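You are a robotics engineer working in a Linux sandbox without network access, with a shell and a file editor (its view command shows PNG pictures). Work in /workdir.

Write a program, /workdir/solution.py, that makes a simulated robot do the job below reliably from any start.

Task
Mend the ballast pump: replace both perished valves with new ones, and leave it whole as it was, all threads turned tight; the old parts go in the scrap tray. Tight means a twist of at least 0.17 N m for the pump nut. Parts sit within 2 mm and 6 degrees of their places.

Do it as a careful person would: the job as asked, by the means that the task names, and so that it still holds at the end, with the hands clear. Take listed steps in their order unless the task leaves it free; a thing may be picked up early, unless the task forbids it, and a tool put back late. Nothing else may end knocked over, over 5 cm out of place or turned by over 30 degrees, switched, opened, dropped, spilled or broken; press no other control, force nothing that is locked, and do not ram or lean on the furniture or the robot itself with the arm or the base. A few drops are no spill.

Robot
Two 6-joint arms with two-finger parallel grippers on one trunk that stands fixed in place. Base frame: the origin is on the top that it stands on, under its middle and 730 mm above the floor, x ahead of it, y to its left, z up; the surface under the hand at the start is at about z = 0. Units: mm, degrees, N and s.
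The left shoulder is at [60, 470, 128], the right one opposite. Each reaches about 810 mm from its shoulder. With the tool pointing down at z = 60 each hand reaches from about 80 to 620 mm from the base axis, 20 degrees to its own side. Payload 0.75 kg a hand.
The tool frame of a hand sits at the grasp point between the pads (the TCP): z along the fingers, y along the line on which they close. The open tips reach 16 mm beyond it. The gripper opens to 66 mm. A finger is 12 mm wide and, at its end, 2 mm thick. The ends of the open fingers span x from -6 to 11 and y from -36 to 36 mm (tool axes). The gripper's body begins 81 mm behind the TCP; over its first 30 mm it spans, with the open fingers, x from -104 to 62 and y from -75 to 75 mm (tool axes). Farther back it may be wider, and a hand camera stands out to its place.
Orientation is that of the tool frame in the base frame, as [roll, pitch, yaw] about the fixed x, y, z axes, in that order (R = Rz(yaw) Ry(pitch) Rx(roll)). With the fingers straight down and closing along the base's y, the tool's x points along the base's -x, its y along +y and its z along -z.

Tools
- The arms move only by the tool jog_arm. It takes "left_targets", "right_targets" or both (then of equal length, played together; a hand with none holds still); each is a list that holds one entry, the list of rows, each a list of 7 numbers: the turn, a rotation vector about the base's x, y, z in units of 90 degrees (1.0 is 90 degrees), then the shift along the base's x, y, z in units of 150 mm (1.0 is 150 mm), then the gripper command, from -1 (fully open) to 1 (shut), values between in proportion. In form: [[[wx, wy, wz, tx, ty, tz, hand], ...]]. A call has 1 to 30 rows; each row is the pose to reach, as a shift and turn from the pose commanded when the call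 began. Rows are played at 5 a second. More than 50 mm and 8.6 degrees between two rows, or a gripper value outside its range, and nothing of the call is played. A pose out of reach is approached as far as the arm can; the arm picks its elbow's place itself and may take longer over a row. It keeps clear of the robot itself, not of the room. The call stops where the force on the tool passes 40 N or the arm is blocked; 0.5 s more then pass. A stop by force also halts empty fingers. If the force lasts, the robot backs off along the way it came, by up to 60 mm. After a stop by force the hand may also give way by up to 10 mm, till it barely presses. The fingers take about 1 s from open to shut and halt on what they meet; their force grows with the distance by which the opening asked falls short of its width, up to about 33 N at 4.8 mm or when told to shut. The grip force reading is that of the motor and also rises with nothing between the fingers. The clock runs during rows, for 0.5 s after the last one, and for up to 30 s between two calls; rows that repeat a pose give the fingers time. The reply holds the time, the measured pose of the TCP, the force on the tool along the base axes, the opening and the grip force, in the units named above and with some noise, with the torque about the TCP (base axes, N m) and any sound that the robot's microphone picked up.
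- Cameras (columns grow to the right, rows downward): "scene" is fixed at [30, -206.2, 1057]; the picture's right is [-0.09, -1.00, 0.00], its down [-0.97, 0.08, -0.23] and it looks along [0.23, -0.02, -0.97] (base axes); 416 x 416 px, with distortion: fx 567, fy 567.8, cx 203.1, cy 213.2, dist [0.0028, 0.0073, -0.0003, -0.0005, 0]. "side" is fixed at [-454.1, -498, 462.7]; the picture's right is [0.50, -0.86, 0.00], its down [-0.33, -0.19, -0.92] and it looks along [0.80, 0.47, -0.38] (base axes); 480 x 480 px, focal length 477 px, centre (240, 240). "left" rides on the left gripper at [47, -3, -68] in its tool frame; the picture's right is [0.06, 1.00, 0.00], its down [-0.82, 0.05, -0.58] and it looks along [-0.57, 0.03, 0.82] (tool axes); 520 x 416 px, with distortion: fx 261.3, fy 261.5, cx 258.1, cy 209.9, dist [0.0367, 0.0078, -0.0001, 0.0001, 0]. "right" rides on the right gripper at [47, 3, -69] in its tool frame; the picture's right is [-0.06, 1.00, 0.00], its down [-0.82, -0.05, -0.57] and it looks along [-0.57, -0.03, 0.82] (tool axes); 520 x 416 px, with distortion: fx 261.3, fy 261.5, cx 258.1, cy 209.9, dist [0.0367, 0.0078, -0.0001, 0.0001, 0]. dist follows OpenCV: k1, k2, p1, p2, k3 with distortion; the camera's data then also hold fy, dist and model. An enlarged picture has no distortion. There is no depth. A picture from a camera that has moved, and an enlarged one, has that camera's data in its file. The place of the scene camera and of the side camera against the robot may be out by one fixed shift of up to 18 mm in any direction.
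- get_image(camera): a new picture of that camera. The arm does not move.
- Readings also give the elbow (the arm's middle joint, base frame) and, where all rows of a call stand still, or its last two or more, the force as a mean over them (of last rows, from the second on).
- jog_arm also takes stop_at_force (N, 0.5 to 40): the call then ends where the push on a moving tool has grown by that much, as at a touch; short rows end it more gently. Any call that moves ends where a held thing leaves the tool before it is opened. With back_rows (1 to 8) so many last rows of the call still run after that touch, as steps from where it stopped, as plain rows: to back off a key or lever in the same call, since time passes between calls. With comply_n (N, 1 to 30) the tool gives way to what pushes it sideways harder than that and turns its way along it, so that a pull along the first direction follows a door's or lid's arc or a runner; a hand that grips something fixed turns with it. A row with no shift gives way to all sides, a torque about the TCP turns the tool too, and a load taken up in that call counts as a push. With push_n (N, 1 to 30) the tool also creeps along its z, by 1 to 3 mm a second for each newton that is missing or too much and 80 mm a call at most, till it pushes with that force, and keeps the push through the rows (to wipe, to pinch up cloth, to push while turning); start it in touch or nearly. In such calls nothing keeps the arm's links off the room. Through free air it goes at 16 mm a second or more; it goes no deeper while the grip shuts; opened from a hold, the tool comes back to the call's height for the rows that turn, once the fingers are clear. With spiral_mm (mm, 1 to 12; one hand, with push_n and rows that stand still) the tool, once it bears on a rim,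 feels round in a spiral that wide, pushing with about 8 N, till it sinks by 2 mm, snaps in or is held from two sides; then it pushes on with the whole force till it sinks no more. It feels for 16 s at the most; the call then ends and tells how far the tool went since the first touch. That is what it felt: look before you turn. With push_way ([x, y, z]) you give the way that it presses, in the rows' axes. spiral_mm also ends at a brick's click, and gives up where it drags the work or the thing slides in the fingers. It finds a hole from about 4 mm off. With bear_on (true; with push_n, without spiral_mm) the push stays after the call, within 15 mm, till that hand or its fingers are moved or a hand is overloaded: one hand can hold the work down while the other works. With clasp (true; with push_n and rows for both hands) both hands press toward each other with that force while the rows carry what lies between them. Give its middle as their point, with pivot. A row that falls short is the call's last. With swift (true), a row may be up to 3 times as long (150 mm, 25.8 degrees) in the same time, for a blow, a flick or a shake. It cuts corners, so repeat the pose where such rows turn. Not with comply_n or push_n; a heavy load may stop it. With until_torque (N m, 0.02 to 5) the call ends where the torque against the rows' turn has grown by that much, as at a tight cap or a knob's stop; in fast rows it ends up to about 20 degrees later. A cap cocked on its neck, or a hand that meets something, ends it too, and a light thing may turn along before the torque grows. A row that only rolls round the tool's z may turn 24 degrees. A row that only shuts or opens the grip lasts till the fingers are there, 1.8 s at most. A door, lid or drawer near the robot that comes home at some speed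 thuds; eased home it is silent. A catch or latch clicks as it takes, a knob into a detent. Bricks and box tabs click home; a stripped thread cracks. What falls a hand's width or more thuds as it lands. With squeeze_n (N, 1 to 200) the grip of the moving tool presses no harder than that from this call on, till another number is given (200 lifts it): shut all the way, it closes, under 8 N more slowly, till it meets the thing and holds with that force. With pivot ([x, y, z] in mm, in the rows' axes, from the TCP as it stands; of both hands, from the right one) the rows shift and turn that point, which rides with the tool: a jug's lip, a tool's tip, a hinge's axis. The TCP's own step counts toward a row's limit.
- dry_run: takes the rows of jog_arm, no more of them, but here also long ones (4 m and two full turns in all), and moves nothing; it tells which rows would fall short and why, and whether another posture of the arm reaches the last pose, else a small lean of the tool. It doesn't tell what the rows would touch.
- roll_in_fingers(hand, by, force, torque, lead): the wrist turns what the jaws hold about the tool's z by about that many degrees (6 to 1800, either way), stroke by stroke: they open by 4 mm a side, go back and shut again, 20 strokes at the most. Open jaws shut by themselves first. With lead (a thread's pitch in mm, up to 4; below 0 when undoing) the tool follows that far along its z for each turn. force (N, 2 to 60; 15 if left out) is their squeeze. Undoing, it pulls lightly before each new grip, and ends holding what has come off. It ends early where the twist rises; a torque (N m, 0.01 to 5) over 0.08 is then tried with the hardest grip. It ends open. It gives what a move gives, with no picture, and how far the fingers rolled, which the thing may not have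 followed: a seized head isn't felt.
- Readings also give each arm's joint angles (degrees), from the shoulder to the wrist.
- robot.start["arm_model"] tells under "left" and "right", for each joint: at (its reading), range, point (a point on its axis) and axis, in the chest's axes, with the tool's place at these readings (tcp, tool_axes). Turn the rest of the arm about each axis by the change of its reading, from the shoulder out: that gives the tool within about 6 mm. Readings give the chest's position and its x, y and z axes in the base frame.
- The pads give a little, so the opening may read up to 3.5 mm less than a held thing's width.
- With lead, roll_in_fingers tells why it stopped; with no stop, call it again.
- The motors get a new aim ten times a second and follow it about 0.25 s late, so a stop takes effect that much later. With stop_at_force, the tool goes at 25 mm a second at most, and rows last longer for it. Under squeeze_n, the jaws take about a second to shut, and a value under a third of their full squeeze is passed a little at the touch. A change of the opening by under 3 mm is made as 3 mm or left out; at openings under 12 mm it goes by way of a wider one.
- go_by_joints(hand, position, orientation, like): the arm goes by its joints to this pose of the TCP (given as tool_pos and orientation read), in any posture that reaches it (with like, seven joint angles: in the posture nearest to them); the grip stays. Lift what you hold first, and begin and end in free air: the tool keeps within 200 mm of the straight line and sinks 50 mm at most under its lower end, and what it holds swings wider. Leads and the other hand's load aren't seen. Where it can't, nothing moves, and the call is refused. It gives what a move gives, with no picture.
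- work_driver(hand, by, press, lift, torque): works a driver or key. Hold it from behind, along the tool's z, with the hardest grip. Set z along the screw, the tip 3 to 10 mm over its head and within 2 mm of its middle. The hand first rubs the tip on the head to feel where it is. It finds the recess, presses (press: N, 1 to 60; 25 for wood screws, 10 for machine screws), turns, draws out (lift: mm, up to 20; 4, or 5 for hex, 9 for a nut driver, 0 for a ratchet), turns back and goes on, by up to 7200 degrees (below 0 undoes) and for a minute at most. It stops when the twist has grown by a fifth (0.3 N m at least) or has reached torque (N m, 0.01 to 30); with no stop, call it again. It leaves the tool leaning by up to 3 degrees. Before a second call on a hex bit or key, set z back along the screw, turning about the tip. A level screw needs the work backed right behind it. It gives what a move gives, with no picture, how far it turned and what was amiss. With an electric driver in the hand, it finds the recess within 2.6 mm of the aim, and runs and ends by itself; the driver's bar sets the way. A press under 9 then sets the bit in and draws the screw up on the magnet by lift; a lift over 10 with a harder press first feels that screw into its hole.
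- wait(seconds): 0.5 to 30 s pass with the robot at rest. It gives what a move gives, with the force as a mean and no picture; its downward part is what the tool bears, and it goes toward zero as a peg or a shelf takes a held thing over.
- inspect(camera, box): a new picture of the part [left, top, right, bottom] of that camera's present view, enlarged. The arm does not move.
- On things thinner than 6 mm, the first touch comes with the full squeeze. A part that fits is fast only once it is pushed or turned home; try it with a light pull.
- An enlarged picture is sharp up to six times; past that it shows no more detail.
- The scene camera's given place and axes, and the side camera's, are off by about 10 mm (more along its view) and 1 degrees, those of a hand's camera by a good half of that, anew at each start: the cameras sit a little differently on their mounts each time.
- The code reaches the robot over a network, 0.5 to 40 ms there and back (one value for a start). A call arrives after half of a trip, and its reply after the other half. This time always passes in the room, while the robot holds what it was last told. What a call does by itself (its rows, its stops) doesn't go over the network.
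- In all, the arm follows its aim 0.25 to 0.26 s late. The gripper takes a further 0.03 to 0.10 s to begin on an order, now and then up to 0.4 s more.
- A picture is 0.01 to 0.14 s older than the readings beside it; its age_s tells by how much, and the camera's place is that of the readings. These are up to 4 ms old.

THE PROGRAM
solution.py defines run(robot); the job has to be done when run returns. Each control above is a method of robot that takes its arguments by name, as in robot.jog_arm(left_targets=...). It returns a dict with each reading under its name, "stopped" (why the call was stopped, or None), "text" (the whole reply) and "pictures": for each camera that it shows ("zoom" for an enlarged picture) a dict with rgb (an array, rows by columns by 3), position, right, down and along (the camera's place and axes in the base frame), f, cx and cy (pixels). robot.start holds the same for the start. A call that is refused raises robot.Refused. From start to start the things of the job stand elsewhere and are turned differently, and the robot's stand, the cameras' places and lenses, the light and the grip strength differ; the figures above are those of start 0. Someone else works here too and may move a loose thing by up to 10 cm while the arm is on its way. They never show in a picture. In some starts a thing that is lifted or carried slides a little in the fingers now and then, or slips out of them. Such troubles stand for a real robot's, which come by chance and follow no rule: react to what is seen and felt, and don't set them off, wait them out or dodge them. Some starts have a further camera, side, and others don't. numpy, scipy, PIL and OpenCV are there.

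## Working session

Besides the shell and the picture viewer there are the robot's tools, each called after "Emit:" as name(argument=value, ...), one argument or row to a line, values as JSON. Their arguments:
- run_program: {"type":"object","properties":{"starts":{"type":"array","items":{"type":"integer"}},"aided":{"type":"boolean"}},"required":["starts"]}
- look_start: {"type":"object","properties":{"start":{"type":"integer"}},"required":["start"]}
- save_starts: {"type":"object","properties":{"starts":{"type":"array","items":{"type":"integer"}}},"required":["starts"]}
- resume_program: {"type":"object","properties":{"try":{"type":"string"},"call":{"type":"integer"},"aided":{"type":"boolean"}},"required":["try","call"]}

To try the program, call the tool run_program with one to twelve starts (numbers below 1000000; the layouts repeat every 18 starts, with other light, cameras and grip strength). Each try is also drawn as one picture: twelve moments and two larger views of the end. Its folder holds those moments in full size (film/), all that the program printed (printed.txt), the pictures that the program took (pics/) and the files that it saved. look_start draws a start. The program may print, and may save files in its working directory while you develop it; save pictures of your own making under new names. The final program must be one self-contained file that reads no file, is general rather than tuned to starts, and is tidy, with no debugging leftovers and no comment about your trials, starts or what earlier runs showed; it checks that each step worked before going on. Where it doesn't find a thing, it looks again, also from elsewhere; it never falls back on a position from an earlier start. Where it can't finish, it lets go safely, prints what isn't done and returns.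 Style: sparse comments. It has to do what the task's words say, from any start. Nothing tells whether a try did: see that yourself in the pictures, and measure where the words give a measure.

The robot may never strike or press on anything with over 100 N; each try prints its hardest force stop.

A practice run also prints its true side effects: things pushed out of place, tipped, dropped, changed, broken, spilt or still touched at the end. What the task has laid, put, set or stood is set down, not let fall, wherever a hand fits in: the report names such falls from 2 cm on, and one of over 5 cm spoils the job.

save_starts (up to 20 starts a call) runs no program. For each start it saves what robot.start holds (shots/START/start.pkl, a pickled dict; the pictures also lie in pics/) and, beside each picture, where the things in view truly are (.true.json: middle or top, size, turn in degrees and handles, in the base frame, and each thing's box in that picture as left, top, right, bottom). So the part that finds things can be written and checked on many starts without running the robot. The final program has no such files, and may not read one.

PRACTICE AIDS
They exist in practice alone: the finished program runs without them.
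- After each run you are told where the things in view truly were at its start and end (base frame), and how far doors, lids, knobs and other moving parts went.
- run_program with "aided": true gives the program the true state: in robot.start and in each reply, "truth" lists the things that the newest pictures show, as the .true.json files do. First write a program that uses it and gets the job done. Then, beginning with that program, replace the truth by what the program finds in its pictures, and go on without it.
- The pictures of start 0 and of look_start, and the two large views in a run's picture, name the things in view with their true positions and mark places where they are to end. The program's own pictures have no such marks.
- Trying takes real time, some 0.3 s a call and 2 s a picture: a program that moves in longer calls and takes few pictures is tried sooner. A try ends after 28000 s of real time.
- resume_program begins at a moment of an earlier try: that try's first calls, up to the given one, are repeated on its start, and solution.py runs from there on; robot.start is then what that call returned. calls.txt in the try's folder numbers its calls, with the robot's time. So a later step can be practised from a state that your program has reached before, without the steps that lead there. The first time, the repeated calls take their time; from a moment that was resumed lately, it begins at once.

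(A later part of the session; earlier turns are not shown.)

View /tmp/show.png

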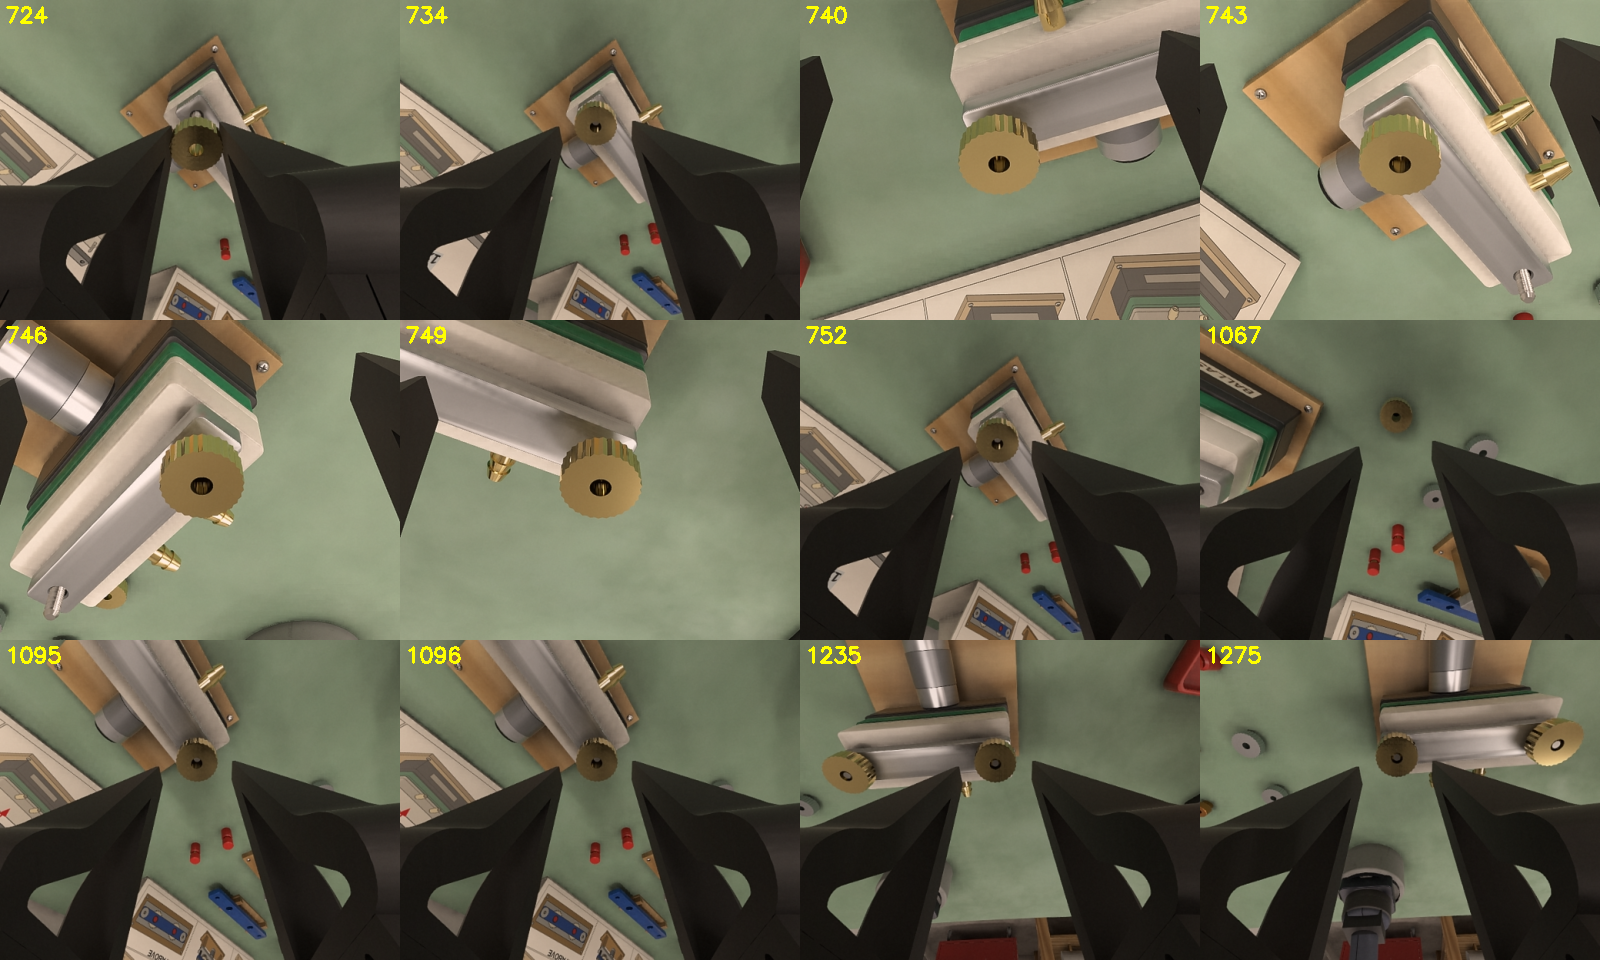

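View /tmp/show2.png

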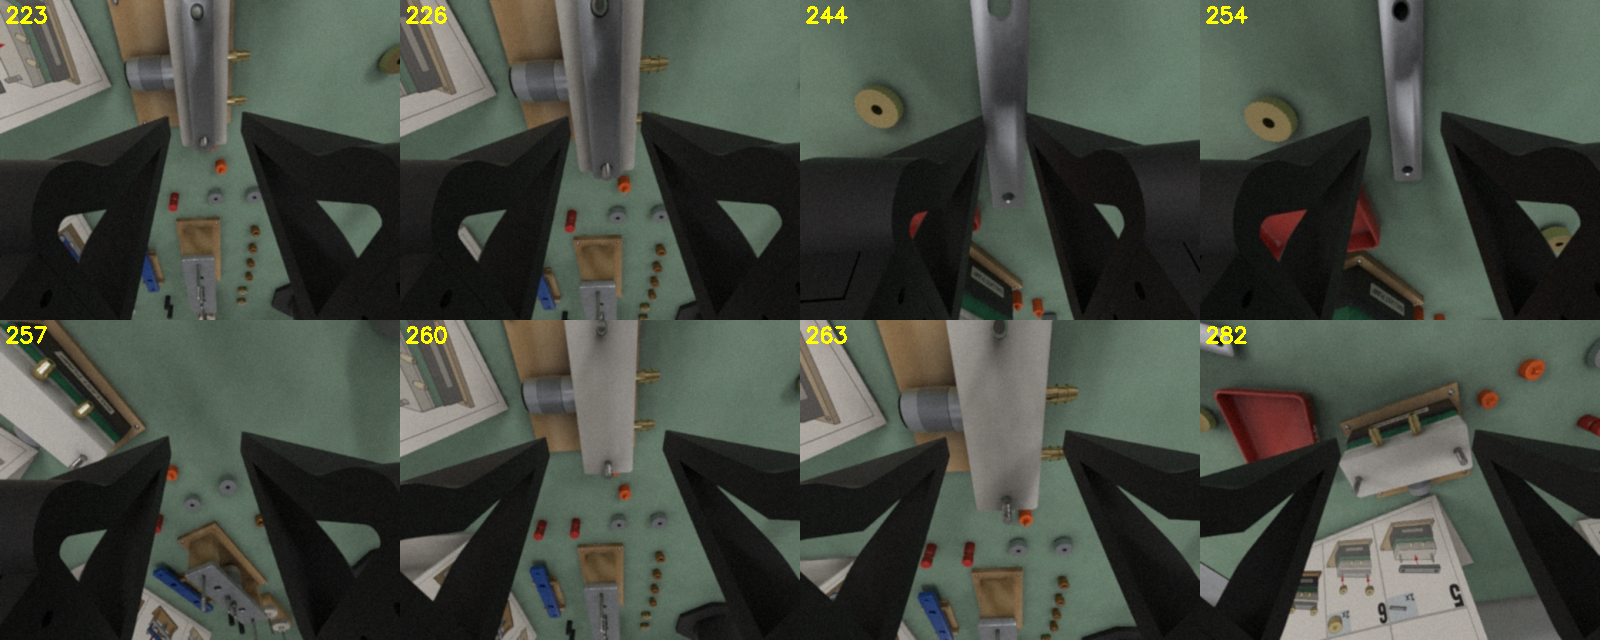

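Emit:
run_program(
  starts=[156,157,158,159,160,161,174,175,176,177,178,179],
  aided=false,
)

```text
start 156: the program ran to its end; ended at 1341 s after 894 calls; force stops 0; side effects: none; picture: runs/034_start156/film.png
truly, at the start (base frame, mm): new valve middle [190.0, -140.0, 12.0], turned -37.0 degrees; new valve middle [216.0, -46.0, 12.0], turned -177.0 degrees; valve plate middle [320.0, -100.0, 52.0], turned -90.0 degrees; pump head middle [311.0, -100.0, 70.0], turned -90.0 degrees; clamp bar middle [320.0, -100.0, 86.0], turned -90.0 degrees; pump nut middle [320.0, -55.0, 96.0], turned -90.0 degrees; pump nut middle [320.0, -145.0, 96.0], turned -90.0 degrees; scrap tray top [351.0, -317.0, 4.0], turned 67.0 degrees; large gear middle [340.0, 446.0, 38.0], turned -90.0 degrees; large gear middle [340.0, 524.0, 38.0], turned -90.0 degrees; gear holder middle [340.0, 485.0, 10.0], turned -90.0 degrees; scrap tray middle [351.0, -317.0, 11.0], turned -113.0 degrees; bronze bush middle [235.0, 350.0, 8.0], turned -90.0 degrees; beacon mast middle [372.0, -607.0, 31.0], turned -90.0 degrees; bronze bush middle [235.0, 295.0, 8.0], turned -90.0 degrees; snorkel mast middle [372.0, -645.0, 34.0], turned -90.0 degrees
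truly, at the end (base frame, mm): new valve middle [320.0, -83.0, 50.0], turned 90.0 degrees; new valve middle [320.0, -117.0, 50.0], turned -90.0 degrees; valve plate middle [320.0, -101.0, 52.0], turned -90.0 degrees; pump head middle [311.0, -100.0, 70.0], turned -90.0 degrees; clamp bar middle [320.0, -100.0, 85.0], turned -90.0 degrees; pump nut middle [320.0, -55.0, 96.0], turned 52.0 degrees; pump nut middle [320.0, -145.0, 96.0], turned 68.0 degrees; perished valve middle [345.0, -335.0, 16.0], turned -120.0 degrees; perished valve middle [359.0, -298.0, 16.0], turned -120.0 degrees; scrap tray top [352.0, -317.0, 4.0], turned 67.0 degrees; large gear middle [340.0, 446.0, 38.0], turned -90.0 degrees; large gear middle [340.0, 524.0, 38.0], turned -90.0 degrees; drive joint middle [375.0, 95.0, 15.0], turned -90.0 degrees; gearbox nut middle [307.0, 95.0, 7.0], turned -90.0 degrees; gear holder middle [340.0, 485.0, 10.0], turned -90.0 degrees; gearbox nut middle [245.0, 95.0, 7.0], turned -90.0 degrees

start 157: the program ran to its end; ended at 1352 s after 893 calls; force stops 0; side effects: none; picture: runs/034_start157/film.png
truly, at the start (base frame, mm): new valve middle [217.0, -302.0, 12.0], turned -103.0 degrees; new valve middle [200.0, -173.0, 12.0], turned 131.0 degrees; valve plate middle [320.0, -100.0, 52.0], turned -90.0 degrees; pump head middle [312.0, -100.0, 70.0], turned -90.0 degrees; clamp bar middle [320.0, -100.0, 86.0], turned -90.0 degrees; pump nut middle [320.0, -55.0, 96.0], turned -90.0 degrees; pump nut middle [320.0, -145.0, 96.0], turned -90.0 degrees; scrap tray top [299.0, -272.0, 4.0], turned 73.0 degrees; large gear middle [340.0, 446.0, 38.0], turned -90.0 degrees; large gear middle [340.0, 524.0, 38.0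], turned -90.0 degrees; gear holder middle [340.0, 485.0, 10.0], turned -90.0 degrees; beacon mast middle [372.0, -607.0, 31.0], turned -90.0 degrees; scrap tray middle [299.0, -272.0, 11.0], turned -107.0 degrees; snorkel mast middle [372.0, -645.0, 34.0], turned -90.0 degrees; bearing bar middle [460.0, 290.0, 17.0], turned -90.0 degrees; bar rest middle [460.0, 310.0, 7.0], turned -90.0 degrees
truly, at the end (base frame, mm): new valve middle [320.0, -83.0, 50.0], turned -89.0 degrees; new valve middle [320.0, -117.0, 50.0], turned 91.0 degrees; valve plate middle [320.0, -99.0, 52.0], turned -90.0 degrees; pump head middle [311.0, -99.0, 70.0], turned -90.0 degrees; clamp bar middle [320.0, -100.0, 85.0], turned -90.0 degrees; pump nut middle [320.0, -55.0, 96.0], turned 49.0 degrees; pump nut middle [320.0, -145.0, 96.0], turned 103.0 degrees; perished valve middle [304.0, -251.0, 16.0], turned 90.0 degrees; perished valve middle [293.0, -290.0, 16.0], turned -120.0 degrees; scrap tray top [299.0, -272.0, 4.0], turned 73.0 degrees; large gear middle [340.0, 446.0, 38.0], turned -90.0 degrees; large gear middle [340.0, 524.0, 38.0], turned -90.0 degrees; gear holder middle [340.0, 485.0, 10.0], turned -90.0 degrees; gearbox nut middle [307.0, 95.0, 7.0], turned -90.0 degrees; gearbox nut middle [245.0, 95.0, 7.0], turned -90.0 degrees; drive joint middle [430.0, 95.0, 15.0], turned -90.0 degrees

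start 158: the program ran to its end; ended at 1289 s after 836 calls; force stops 0; side effects: none; picture: runs/034_start158/film.png
truly, at the start (base frame, mm): new valve middle [150.0, -49.0, 12.0], turned -178.0 degrees; new valve middle [322.0, -277.0, 12.0], turned -178.0 degrees; valve plate middle [220.0, -100.0, 52.0], turned -90.0 degrees; pump head middle [212.0, -100.0, 70.0], turned -90.0 degrees; clamp bar middle [220.0, -100.0, 86.0], turned -90.0 degrees; pump nut middle [220.0, -55.0, 96.0], turned -90.0 degrees; pump nut middle [220.0, -145.0, 96.0], turned -90.0 degrees; scrap tray top [240.0, -296.0, 4.0], turned 79.0 degrees; leaflet middle [467.0, -282.0, 133.0], turned -87.0 degrees; large gear middle [240.0, 446.0, 38.0], turned -90.0 degrees; large gear middle [240.0, 524.0, 38.0], turned -90.0 degrees; gear holder middle [240.0, 485.0, 10.0], turned -90.0 degrees; scrap tray middle [240.0, -296.0, 11.0], turned -101.0 degrees; bearing bar middle [360.0, 290.0, 17.0], turned -90.0 degrees; bar rest middle [360.0, 310.0, 7.0], turned -90.0 degrees; leaflet middle [539.0, 320.0, 133.0], turned -90.0 degrees
truly, at the end (base frame, mm): new valve middle [220.0, -83.0, 50.0], turned 91.0 degrees; new valve middle [220.0, -117.0, 50.0], turned 88.0 degrees; valve plate middle [220.0, -99.0, 52.0], turned -90.0 degrees; pump head middle [212.0, -99.0, 70.0], turned -90.0 degrees; clamp bar middle [220.0, -100.0, 85.0], turned -90.0 degrees; pump nut middle [220.0, -55.0, 96.0], turned -91.0 degrees; pump nut middle [220.0, -145.0, 96.0], turned 59.0 degrees; perished valve middle [237.0, -315.0, 16.0], turned -89.0 degrees; perished valve middle [244.0, -276.0, 16.0], turned -89.0 degrees; scrap tray top [240.0, -296.0, 4.0], turned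 79.0 degrees; drive joint middle [275.0, 95.0, 15.0], turned -90.0 degrees; gearbox nut middle [207.0, 95.0, 7.0], turned -90.0 degrees; gearbox nut middle [145.0, 95.0, 7.0], turned -90.0 degrees; large gear middle [240.0, 446.0, 38.0], turned -90.0 degrees; drive joint middle [330.0, 95.0, 15.0], turned -90.0 degrees; large gear middle [240.0, 524.0, 38.0], turned -90.0 degrees

start 159: the program ran to its end; ended at 1401 s after 925 calls; force stops 0; side effects: none; picture: runs/034_start159/film.png
truly, at the start (base frame, mm): new valve middle [166.0, -311.0, 12.0], turned 33.0 degrees; new valve middle [155.0, -146.0, 12.0], turned -2.0 degrees; valve plate middle [320.0, -150.0, 52.0], turned -90.0 degrees; pump head middle [311.0, -150.0, 70.0], turned -90.0 degrees; clamp bar middle [320.0, -150.0, 86.0], turned -90.0 degrees; pump nut middle [320.0, -105.0, 96.0], turned -90.0 degrees; pump nut middle [320.0, -195.0, 96.0], turned -90.0 degrees; scrap tray top [311.0, -301.0, 4.0], turned -17.0 degrees; large gear middle [340.0, 474.0, 38.0], turned -90.0 degrees; large gear middle [340.0, 396.0, 38.0], turned -90.0 degrees; gear holder middle [340.0, 435.0, 10.0], turned -90.0 degrees; scrap tray middle [311.0, -301.0, 11.0], turned 163.0 degrees; beacon mast middle [372.0, -657.0, 31.0], turned -90.0 degrees; bar rest middle [460.0, 260.0, 7.0], turned -90.0 degrees; bearing bar middle [460.0, 240.0, 17.0], turned -90.0 degrees; snorkel mast middle [372.0, -695.0, 34.0], turned -90.0 degrees
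truly, at the end (base frame, mm): new valve middle [320.0, -133.0, 50.0], turned 89.0 degrees; new valve middle [320.0, -167.0, 50.0], turned 90.0 degrees; valve plate middle [320.0, -150.0, 52.0], turned -90.0 degrees; pump head middle [311.0, -150.0, 70.0], turned -90.0 degrees; clamp bar middle [320.0, -150.0, 85.0], turned -90.0 degrees; pump nut middle [320.0, -105.0, 96.0], turned 61.0 degrees; pump nut middle [320.0, -195.0, 96.0], turned 83.0 degrees; perished valve middle [291.0, -294.0, 16.0], turned 151.0 degrees; perished valve middle [330.0, -306.0, 16.0], turned -179.0 degrees; scrap tray top [311.0, -301.0, 4.0], turned -17.0 degrees; large gear middle [340.0, 474.0, 38.0], turned -90.0 degrees; large gear middle [340.0, 396.0, 38.0], turned -90.0 degrees; gear holder middle [340.0, 435.0, 10.0], turned -90.0 degrees; drive joint middle [375.0, 45.0, 15.0], turned -90.0 degrees; gearbox nut middle [307.0, 45.0, 7.0], turned -90.0 degrees; leaflet middle [563.0, -182.0, 133.0], turned -86.0 degrees

start 160: the program ran to its end; ended at 1443 s after 973 calls; force stops 0; side effects: none; picture: runs/034_start160/film.png
truly, at the start (base frame, mm): new valve middle [259.0, -83.0, 12.0], turned 80.0 degrees; new valve middle [159.0, -220.0, 12.0], turned -63.0 degrees; valve plate middle [320.0, -150.0, 52.0], turned -90.0 degrees; pump head middle [312.0, -150.0, 70.0], turned -90.0 degrees; clamp bar middle [320.0, -150.0, 86.0], turned -90.0 degrees; pump nut middle [320.0, -105.0, 96.0], turned -90.0 degrees; pump nut middle [320.0, -195.0, 96.0], turned -90.0 degrees; scrap tray top [375.0, -371.0, 4.0], turned 57.0 degrees; large gear middle [340.0, 474.0, 38.0], turned -90.0 degrees; large gear middle [340.0, 396.0, 38.0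], turned -90.0 degrees; gear holder middle [340.0, 435.0, 10.0], turned -90.0 degrees; scrap tray middle [375.0, -371.0, 11.0], turned -123.0 degrees; beacon mast middle [372.0, -657.0, 31.0], turned -90.0 degrees; bar rest middle [460.0, 260.0, 7.0], turned -90.0 degrees; bearing bar middle [460.0, 240.0, 17.0], turned -90.0 degrees; bronze bush middle [235.0, 300.0, 8.0], turned -90.0 degrees
truly, at the end (base frame, mm): new valve middle [320.0, -167.0, 50.0], turned 92.0 degrees; new valve middle [320.0, -133.0, 50.0], turned -90.0 degrees; valve plate middle [320.0, -149.0, 52.0], turned -90.0 degrees; pump head middle [311.0, -149.0, 70.0], turned -90.0 degrees; clamp bar middle [320.0, -150.0, 85.0], turned -90.0 degrees; pump nut middle [320.0, -105.0, 96.0], turned 63.0 degrees; pump nut middle [320.0, -195.0, 96.0], turned 68.0 degrees; perished valve middle [364.0, -387.0, 16.0], turned -119.0 degrees; perished valve middle [386.0, -354.0, 16.0], turned -119.0 degrees; scrap tray top [375.0, -371.0, 4.0], turned 57.0 degrees; large gear middle [340.0, 474.0, 38.0], turned -90.0 degrees; large gear middle [340.0, 396.0, 38.0], turned -90.0 degrees; gear holder middle [340.0, 435.0, 10.0], turned -90.0 degrees; drive joint middle [375.0, 45.0, 15.0], turned -90.0 degrees; gearbox nut middle [307.0, 45.0, 7.0], turned -90.0 degrees; gearbox nut middle [245.0, 45.0, 7.0], turned -90.0 degrees

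start 161: the program ran to its end; ended at 1433 s after 976 calls; force stops 0; side effects: none; picture: runs/034_start161/film.png
truly, at the start (base frame, mm): new valve middle [377.0, 7.0, 12.0], turned -167.0 degrees; new valve middle [147.0, -21.0, 12.0], turned 47.0 degrees; valve plate middle [320.0, -100.0, 52.0], turned -90.0 degrees; pump head middle [311.0, -100.0, 70.0], turned -90.0 degrees; clamp bar middle [320.0, -100.0, 86.0], turned -90.0 degrees; pump nut middle [320.0, -55.0, 96.0], turned -90.0 degrees; pump nut middle [320.0, -145.0, 96.0], turned -90.0 degrees; scrap tray top [330.0, -255.0, 4.0], turned 66.0 degrees; drive joint middle [375.0, 95.0, 15.0], turned -90.0 degrees; gearbox nut middle [307.0, 95.0, 7.0], turned -90.0 degrees; drive joint middle [430.0, 95.0, 15.0], turned -90.0 degrees; gearbox nut middle [245.0, 95.0, 7.0], turned -90.0 degrees; scrap tray middle [330.0, -255.0, 11.0], turned -114.0 degrees; bronze bush middle [235.0, 185.0, 8.0], turned -90.0 degrees; leaflet middle [609.0, -202.0, 133.0], turned -79.0 degrees; beacon mast middle [372.0, -607.0, 31.0], turned -90.0 degrees
truly, at the end (base frame, mm): new valve middle [320.0, -117.0, 50.0], turned -90.0 degrees; new valve middle [320.0, -83.0, 50.0], turned 89.0 degrees; valve plate middle [320.0, -100.0, 52.0], turned -90.0 degrees; pump head middle [311.0, -100.0, 70.0], turned -90.0 degrees; clamp bar middle [320.0, -100.0, 85.0], turned -90.0 degrees; pump nut middle [320.0, -55.0, 96.0], turned -178.0 degrees; pump nut middle [320.0, -145.0, 96.0], turned 55.0 degrees; perished valve middle [322.0, -273.0, 16.0], turned -90.0 degrees; perished valve middle [338.0, -237.0, 16.0], turned -150.0 degrees; scrap tray top [330.0, -255.0, 4.0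], turned 66.0 degrees; drive joint middle [375.0, 95.0, 15.0], turned -90.0 degrees; gearbox nut middle [307.0, 95.0, 7.0], turned -90.0 degrees; gearbox nut middle [245.0, 95.0, 7.0], turned -90.0 degrees; drive joint middle [430.0, 95.0, 15.0], turned -90.0 degrees; scrap tray middle [330.0, -255.0, 11.0], turned -114.0 degrees; bronze bush middle [235.0, 295.0, 8.0], turned -90.0 degrees

start 174: the program ran to its end; ended at 1467 s after 982 calls; force stops 0; side effects: none; picture: runs/034_start174/film.png
truly, at the start (base frame, mm): new valve middle [190.0, -139.0, 12.0], turned -37.0 degrees; new valve middle [216.0, -46.0, 12.0], turned -177.0 degrees; valve plate middle [320.0, -100.0, 52.0], turned -90.0 degrees; pump head middle [312.0, -100.0, 70.0], turned -90.0 degrees; clamp bar middle [320.0, -100.0, 86.0], turned -90.0 degrees; pump nut middle [320.0, -55.0, 96.0], turned -90.0 degrees; pump nut middle [320.0, -145.0, 96.0], turned -90.0 degrees; scrap tray top [351.0, -317.0, 4.0], turned 67.0 degrees; large gear middle [340.0, 446.0, 38.0], turned -90.0 degrees; large gear middle [340.0, 524.0, 38.0], turned -90.0 degrees; gear holder middle [340.0, 485.0, 10.0], turned -90.0 degrees; scrap tray middle [351.0, -317.0, 11.0], turned -113.0 degrees; bronze bush middle [235.0, 350.0, 8.0], turned -90.0 degrees; bronze bush middle [235.0, 295.0, 8.0], turned -90.0 degrees; bearing bar middle [460.0, 290.0, 17.0], turned -90.0 degrees; leaflet middle [600.0, -181.0, 133.0], turned -98.0 degrees
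truly, at the end (base frame, mm): new valve middle [320.0, -83.0, 50.0], turned -89.0 degrees; new valve middle [320.0, -117.0, 50.0], turned -91.0 degrees; valve plate middle [320.0, -99.0, 52.0], turned -90.0 degrees; pump head middle [311.0, -100.0, 70.0], turned -90.0 degrees; clamp bar middle [320.0, -99.0, 85.0], turned -90.0 degrees; pump nut middle [320.0, -55.0, 96.0], turned 54.0 degrees; pump nut middle [320.0, -145.0, 96.0], turned 67.0 degrees; perished valve middle [344.0, -336.0, 16.0], turned -120.0 degrees; perished valve middle [359.0, -298.0, 16.0], turned -121.0 degrees; scrap tray top [352.0, -317.0, 4.0], turned 67.0 degrees; large gear middle [340.0, 446.0, 38.0], turned -90.0 degrees; drive joint middle [375.0, 95.0, 15.0], turned -90.0 degrees; large gear middle [340.0, 524.0, 38.0], turned -90.0 degrees; gearbox nut middle [307.0, 95.0, 7.0], turned -90.0 degrees; gearbox nut middle [245.0, 95.0, 7.0], turned -90.0 degrees; gear holder middle [340.0, 485.0, 10.0], turned -90.0 degrees

start 175: the program ran to its end; ended at 1457 s after 995 calls; force stops 0; side effects: none; picture: runs/034_start175/film.png
truly, at the start (base frame, mm): new valve middle [217.0, -302.0, 12.0], turned -103.0 degrees; new valve middle [200.0, -173.0, 12.0], turned 131.0 degrees; valve plate middle [320.0, -100.0, 52.0], turned -90.0 degrees; pump head middle [312.0, -100.0, 70.0], turned -90.0 degrees; clamp bar middle [320.0, -100.0, 86.0], turned -90.0 degrees; pump nut middle [320.0, -55.0, 96.0], turned -90.0 degrees; pump nut middle [320.0, -145.0, 96.0], turned -90.0 degrees; scrap tray top [299.0, -272.0, 4.0], turned 73.0 degrees; large gear middle [340.0, 446.0, 38.0], turned -90.0 degrees; large gear middle [340.0, 524.0, 38.0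], turned -90.0 degrees; gear holder middle [340.0, 485.0, 10.0], turned -90.0 degrees; bronze bush middle [235.0, 350.0, 8.0], turned -90.0 degrees; scrap tray middle [299.0, -272.0, 11.0], turned -107.0 degrees; bronze bush middle [235.0, 295.0, 8.0], turned -90.0 degrees; bearing bar middle [460.0, 290.0, 17.0], turned -90.0 degrees; bar rest middle [460.0, 310.0, 7.0], turned -90.0 degrees
truly, at the end (base frame, mm): new valve middle [320.0, -117.0, 50.0], turned -90.0 degrees; new valve middle [320.0, -83.0, 50.0], turned 91.0 degrees; valve plate middle [320.0, -99.0, 52.0], turned -90.0 degrees; pump head middle [311.0, -99.0, 70.0], turned -90.0 degrees; clamp bar middle [320.0, -99.0, 85.0], turned -90.0 degrees; pump nut middle [320.0, -55.0, 96.0], turned 68.0 degrees; pump nut middle [320.0, -145.0, 96.0], turned 100.0 degrees; perished valve middle [303.0, -251.0, 16.0], turned 114.0 degrees; perished valve middle [292.0, -291.0, 16.0], turned -121.0 degrees; scrap tray top [299.0, -272.0, 4.0], turned 73.0 degrees; drive joint middle [375.0, 95.0, 15.0], turned -90.0 degrees; gearbox nut middle [307.0, 95.0, 7.0], turned -90.0 degrees; large gear middle [340.0, 446.0, 38.0], turned -90.0 degrees; gearbox nut middle [245.0, 95.0, 7.0], turned -90.0 degrees; large gear middle [340.0, 524.0, 38.0], turned -90.0 degrees; drive joint middle [430.0, 95.0, 15.0], turned -90.0 degrees

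start 176: the program ran to its end; ended at 1291 s after 860 calls; force stops 0; side effects: none; picture: runs/034_start176/film.png
truly, at the start (base frame, mm): new valve middle [150.0, -49.0, 12.0], turned -178.0 degrees; new valve middle [322.0, -277.0, 12.0], turned -179.0 degrees; valve plate middle [220.0, -100.0, 52.0], turned -90.0 degrees; pump head middle [211.0, -100.0, 70.0], turned -90.0 degrees; clamp bar middle [220.0, -100.0, 86.0], turned -90.0 degrees; pump nut middle [220.0, -55.0, 96.0], turned -90.0 degrees; pump nut middle [220.0, -145.0, 96.0], turned -90.0 degrees; scrap tray top [240.0, -296.0, 4.0], turned 79.0 degrees; large gear middle [240.0, 446.0, 38.0], turned -90.0 degrees; large gear middle [240.0, 524.0, 38.0], turned -90.0 degrees; gear holder middle [240.0, 485.0, 10.0], turned -90.0 degrees; leaflet middle [466.0, -282.0, 133.0], turned -87.0 degrees; scrap tray middle [240.0, -296.0, 11.0], turned -101.0 degrees; bearing bar middle [360.0, 290.0, 17.0], turned -90.0 degrees; bar rest middle [360.0, 310.0, 7.0], turned -90.0 degrees; leaflet middle [539.0, 320.0, 133.0], turned -90.0 degrees
truly, at the end (base frame, mm): new valve middle [220.0, -83.0, 50.0], turned 91.0 degrees; new valve middle [220.0, -117.0, 50.0], turned 91.0 degrees; valve plate middle [220.0, -99.0, 52.0], turned -90.0 degrees; pump head middle [211.0, -100.0, 70.0], turned -90.0 degrees; clamp bar middle [220.0, -99.0, 85.0], turned -90.0 degrees; pump nut middle [220.0, -55.0, 96.0], turned 51.0 degrees; pump nut middle [220.0, -145.0, 96.0], turned 118.0 degrees; perished valve middle [237.0, -316.0, 16.0], turned -89.0 degrees; perished valve middle [245.0, -275.0, 16.0], turned -89.0 degrees; scrap tray top [240.0, -296.0, 4.0], turned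 79.0 degrees; drive joint middle [275.0, 95.0, 15.0], turned -90.0 degrees; gearbox nut middle [207.0, 95.0, 7.0], turned -90.0 degrees; gearbox nut middle [145.0, 95.0, 7.0], turned -90.0 degrees; drive joint middle [330.0, 95.0, 15.0], turned -90.0 degrees; large gear middle [240.0, 446.0, 38.0], turned -90.0 degrees; large gear middle [240.0, 524.0, 38.0], turned -90.0 degrees

start 177: the program ran to its end; ended at 1360 s after 896 calls; force stops 0; side effects: none; picture: runs/034_start177/film.png
truly, at the start (base frame, mm): new valve middle [166.0, -310.0, 12.0], turned 33.0 degrees; new valve middle [155.0, -146.0, 12.0], turned -2.0 degrees; valve plate middle [320.0, -150.0, 52.0], turned -90.0 degrees; pump head middle [312.0, -150.0, 70.0], turned -90.0 degrees; clamp bar middle [320.0, -150.0, 86.0], turned -90.0 degrees; pump nut middle [320.0, -105.0, 96.0], turned -90.0 degrees; pump nut middle [320.0, -195.0, 96.0], turned -90.0 degrees; scrap tray top [311.0, -301.0, 4.0], turned -17.0 degrees; large gear middle [340.0, 474.0, 38.0], turned -90.0 degrees; large gear middle [340.0, 396.0, 38.0], turned -90.0 degrees; gear holder middle [340.0, 435.0, 10.0], turned -90.0 degrees; scrap tray middle [311.0, -301.0, 11.0], turned 163.0 degrees; bronze bush middle [235.0, 300.0, 8.0], turned -90.0 degrees; bronze bush middle [235.0, 245.0, 8.0], turned -90.0 degrees; leaflet middle [563.0, -182.0, 133.0], turned -86.0 degrees; bar rest middle [460.0, 260.0, 7.0], turned -90.0 degrees
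truly, at the end (base frame, mm): new valve middle [320.0, -133.0, 50.0], turned 90.0 degrees; new valve middle [320.0, -167.0, 50.0], turned 91.0 degrees; valve plate middle [320.0, -149.0, 52.0], turned -90.0 degrees; pump head middle [311.0, -150.0, 70.0], turned -90.0 degrees; clamp bar middle [320.0, -150.0, 85.0], turned -90.0 degrees; pump nut middle [320.0, -105.0, 96.0], turned 65.0 degrees; pump nut middle [320.0, -195.0, 96.0], turned 82.0 degrees; perished valve middle [328.0, -306.0, 16.0], turned 151.0 degrees; perished valve middle [292.0, -294.0, 16.0], turned -180.0 degrees; scrap tray top [311.0, -301.0, 4.0], turned -17.0 degrees; drive joint middle [375.0, 45.0, 15.0], turned -90.0 degrees; gearbox nut middle [307.0, 45.0, 7.0], turned -90.0 degrees; large gear middle [340.0, 474.0, 38.0], turned -90.0 degrees; gearbox nut middle [245.0, 45.0, 7.0], turned -90.0 degrees; leaflet middle [563.0, -182.0, 133.0], turned -86.0 degrees; large gear middle [340.0, 396.0, 38.0], turned -90.0 degrees

start 178: the program ran to its end; ended at 1353 s after 916 calls; force stops 0; side effects: none; picture: runs/034_start178/film.png
truly, at the start (base frame, mm): new valve middle [259.0, -83.0, 12.0], turned 80.0 degrees; new valve middle [158.0, -220.0, 12.0], turned -63.0 degrees; valve plate middle [320.0, -150.0, 52.0], turned -90.0 degrees; pump head middle [311.0, -150.0, 70.0], turned -90.0 degrees; clamp bar middle [320.0, -150.0, 86.0], turned -90.0 degrees; pump nut middle [320.0, -105.0, 96.0], turned -90.0 degrees; pump nut middle [320.0, -195.0, 96.0], turned -90.0 degrees; scrap tray top [375.0, -371.0, 4.0], turned 57.0 degrees; large gear middle [340.0, 474.0, 38.0], turned -90.0 degrees; large gear middle [340.0, 396.0, 38.0],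 turned -90.0 degrees; gear holder middle [340.0, 435.0, 10.0], turned -90.0 degrees; scrap tray middle [375.0, -371.0, 11.0], turned -123.0 degrees; bar rest middle [460.0, 260.0, 7.0], turned -90.0 degrees; bearing bar middle [460.0, 240.0, 17.0], turned -90.0 degrees; bronze bush middle [235.0, 300.0, 8.0], turned -90.0 degrees; leaflet middle [639.0, 270.0, 133.0], turned -90.0 degrees
truly, at the end (base frame, mm): new valve middle [320.0, -167.0, 50.0], turned 91.0 degrees; new valve middle [320.0, -133.0, 50.0], turned -89.0 degrees; valve plate middle [320.0, -150.0, 52.0], turned -90.0 degrees; pump head middle [311.0, -150.0, 70.0], turned -90.0 degrees; clamp bar middle [319.0, -150.0, 85.0], turned -90.0 degrees; pump nut middle [320.0, -105.0, 96.0], turned 50.0 degrees; pump nut middle [320.0, -195.0, 96.0], turned 70.0 degrees; perished valve middle [365.0, -387.0, 16.0], turned -118.0 degrees; perished valve middle [386.0, -354.0, 16.0], turned -119.0 degrees; scrap tray top [375.0, -371.0, 4.0], turned 57.0 degrees; large gear middle [340.0, 474.0, 38.0], turned -90.0 degrees; large gear middle [340.0, 396.0, 38.0], turned -90.0 degrees; gear holder middle [340.0, 435.0, 10.0], turned -90.0 degrees; drive joint middle [375.0, 45.0, 15.0], turned -90.0 degrees; gearbox nut middle [307.0, 45.0, 7.0], turned -90.0 degrees; gearbox nut middle [245.0, 45.0, 7.0], turned -90.0 degrees

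start 179: the program ran to its end; ended at 1329 s after 879 calls; force stops 0; side effects: none; picture: runs/034_start179/film.png
truly, at the start (base frame, mm): new valve middle [377.0, 7.0, 12.0], turned -167.0 degrees; new valve middle [147.0, -21.0, 12.0], turned 47.0 degrees; valve plate middle [320.0, -100.0, 52.0], turned -90.0 degrees; pump head middle [311.0, -100.0, 70.0], turned -90.0 degrees; clamp bar middle [320.0, -100.0, 86.0], turned -90.0 degrees; pump nut middle [320.0, -55.0, 96.0], turned -90.0 degrees; pump nut middle [320.0, -145.0, 96.0], turned -90.0 degrees; scrap tray top [330.0, -255.0, 4.0], turned 66.0 degrees; large gear middle [340.0, 446.0, 38.0], turned -90.0 degrees; large gear middle [340.0, 524.0, 38.0], turned -90.0 degrees; gear holder middle [340.0, 485.0, 10.0], turned -90.0 degrees; beacon mast middle [372.0, -607.0, 31.0], turned -90.0 degrees; snorkel mast middle [372.0, -645.0, 34.0], turned -90.0 degrees; bar rest middle [460.0, 310.0, 7.0], turned -90.0 degrees; bearing bar middle [460.0, 290.0, 17.0], turned -90.0 degrees; scrap tray middle [330.0, -255.0, 11.0], turned -114.0 degrees
truly, at the end (base frame, mm): new valve middle [320.0, -117.0, 50.0], turned -90.0 degrees; new valve middle [320.0, -83.0, 50.0], turned 90.0 degrees; valve plate middle [320.0, -100.0, 52.0], turned -90.0 degrees; pump head middle [311.0, -100.0, 70.0], turned -90.0 degrees; clamp bar middle [319.0, -100.0, 85.0], turned -90.0 degrees; pump nut middle [320.0, -55.0, 96.0], turned -157.0 degrees; pump nut middle [320.0, -145.0, 96.0], turned 49.0 degrees; perished valve middle [338.0, -236.0, 16.0], turned -149.0 degrees; perished valve middle [322.0, -272.0, 16.0], turned -90.0 degrees; scrap tray top [330.0, -255.0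, 4.0], turned 66.0 degrees; large gear middle [340.0, 446.0, 38.0], turned -90.0 degrees; large gear middle [340.0, 524.0, 38.0], turned -90.0 degrees; gear holder middle [340.0, 485.0, 10.0], turned -90.0 degrees; drive joint middle [375.0, 95.0, 15.0], turned -90.0 degrees; gearbox nut middle [307.0, 95.0, 7.0], turned -90.0 degrees; gearbox nut middle [245.0, 95.0, 7.0], turned -90.0 degrees
```

```bash
cd /workdir && cmp solution.py old/final_a.py && echo same && wc -l solution.py && python3 -m py_compile solution.py && grep -nE "open\(|np\.load|pickle|truth|imread|imwrite" solution.py | head; python3 dev/verify.py 034 | tail -30; ls -la /tmp/verify.png
```

```text
same
1722 solution.py
-rw-r--r-- 1 agent agent 2391758 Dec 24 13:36 /tmp/verify.png
```

View /tmp/verify.png

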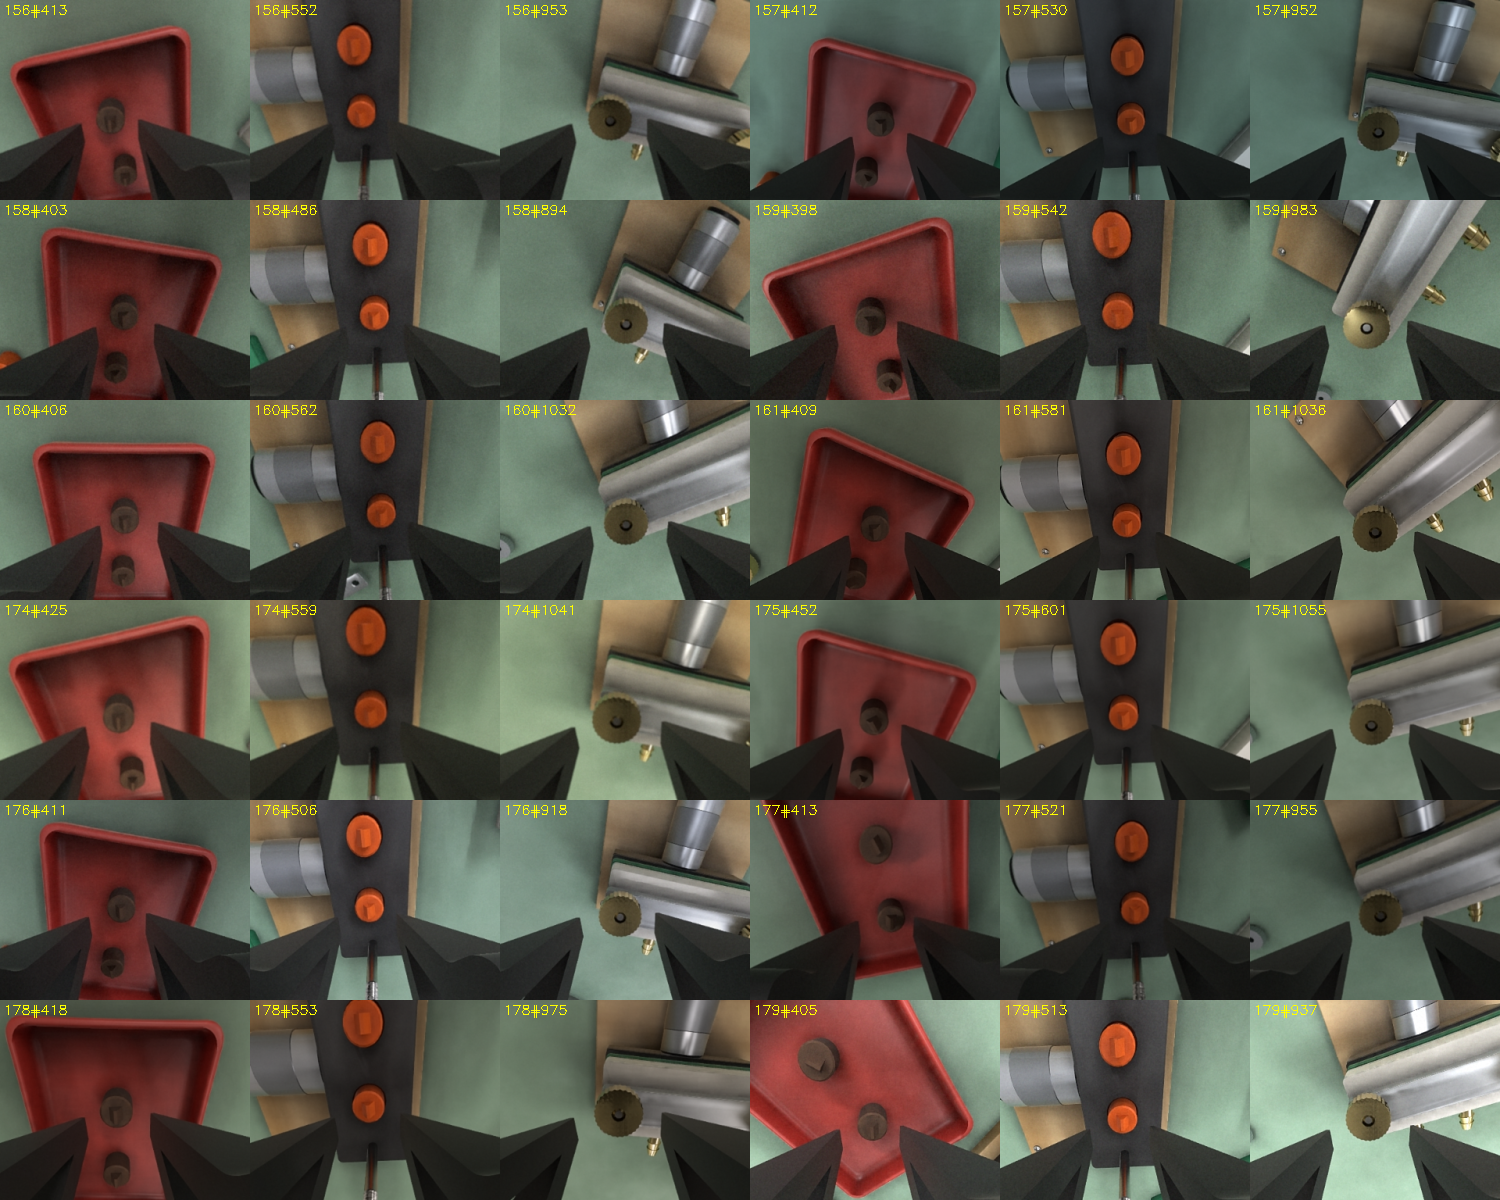

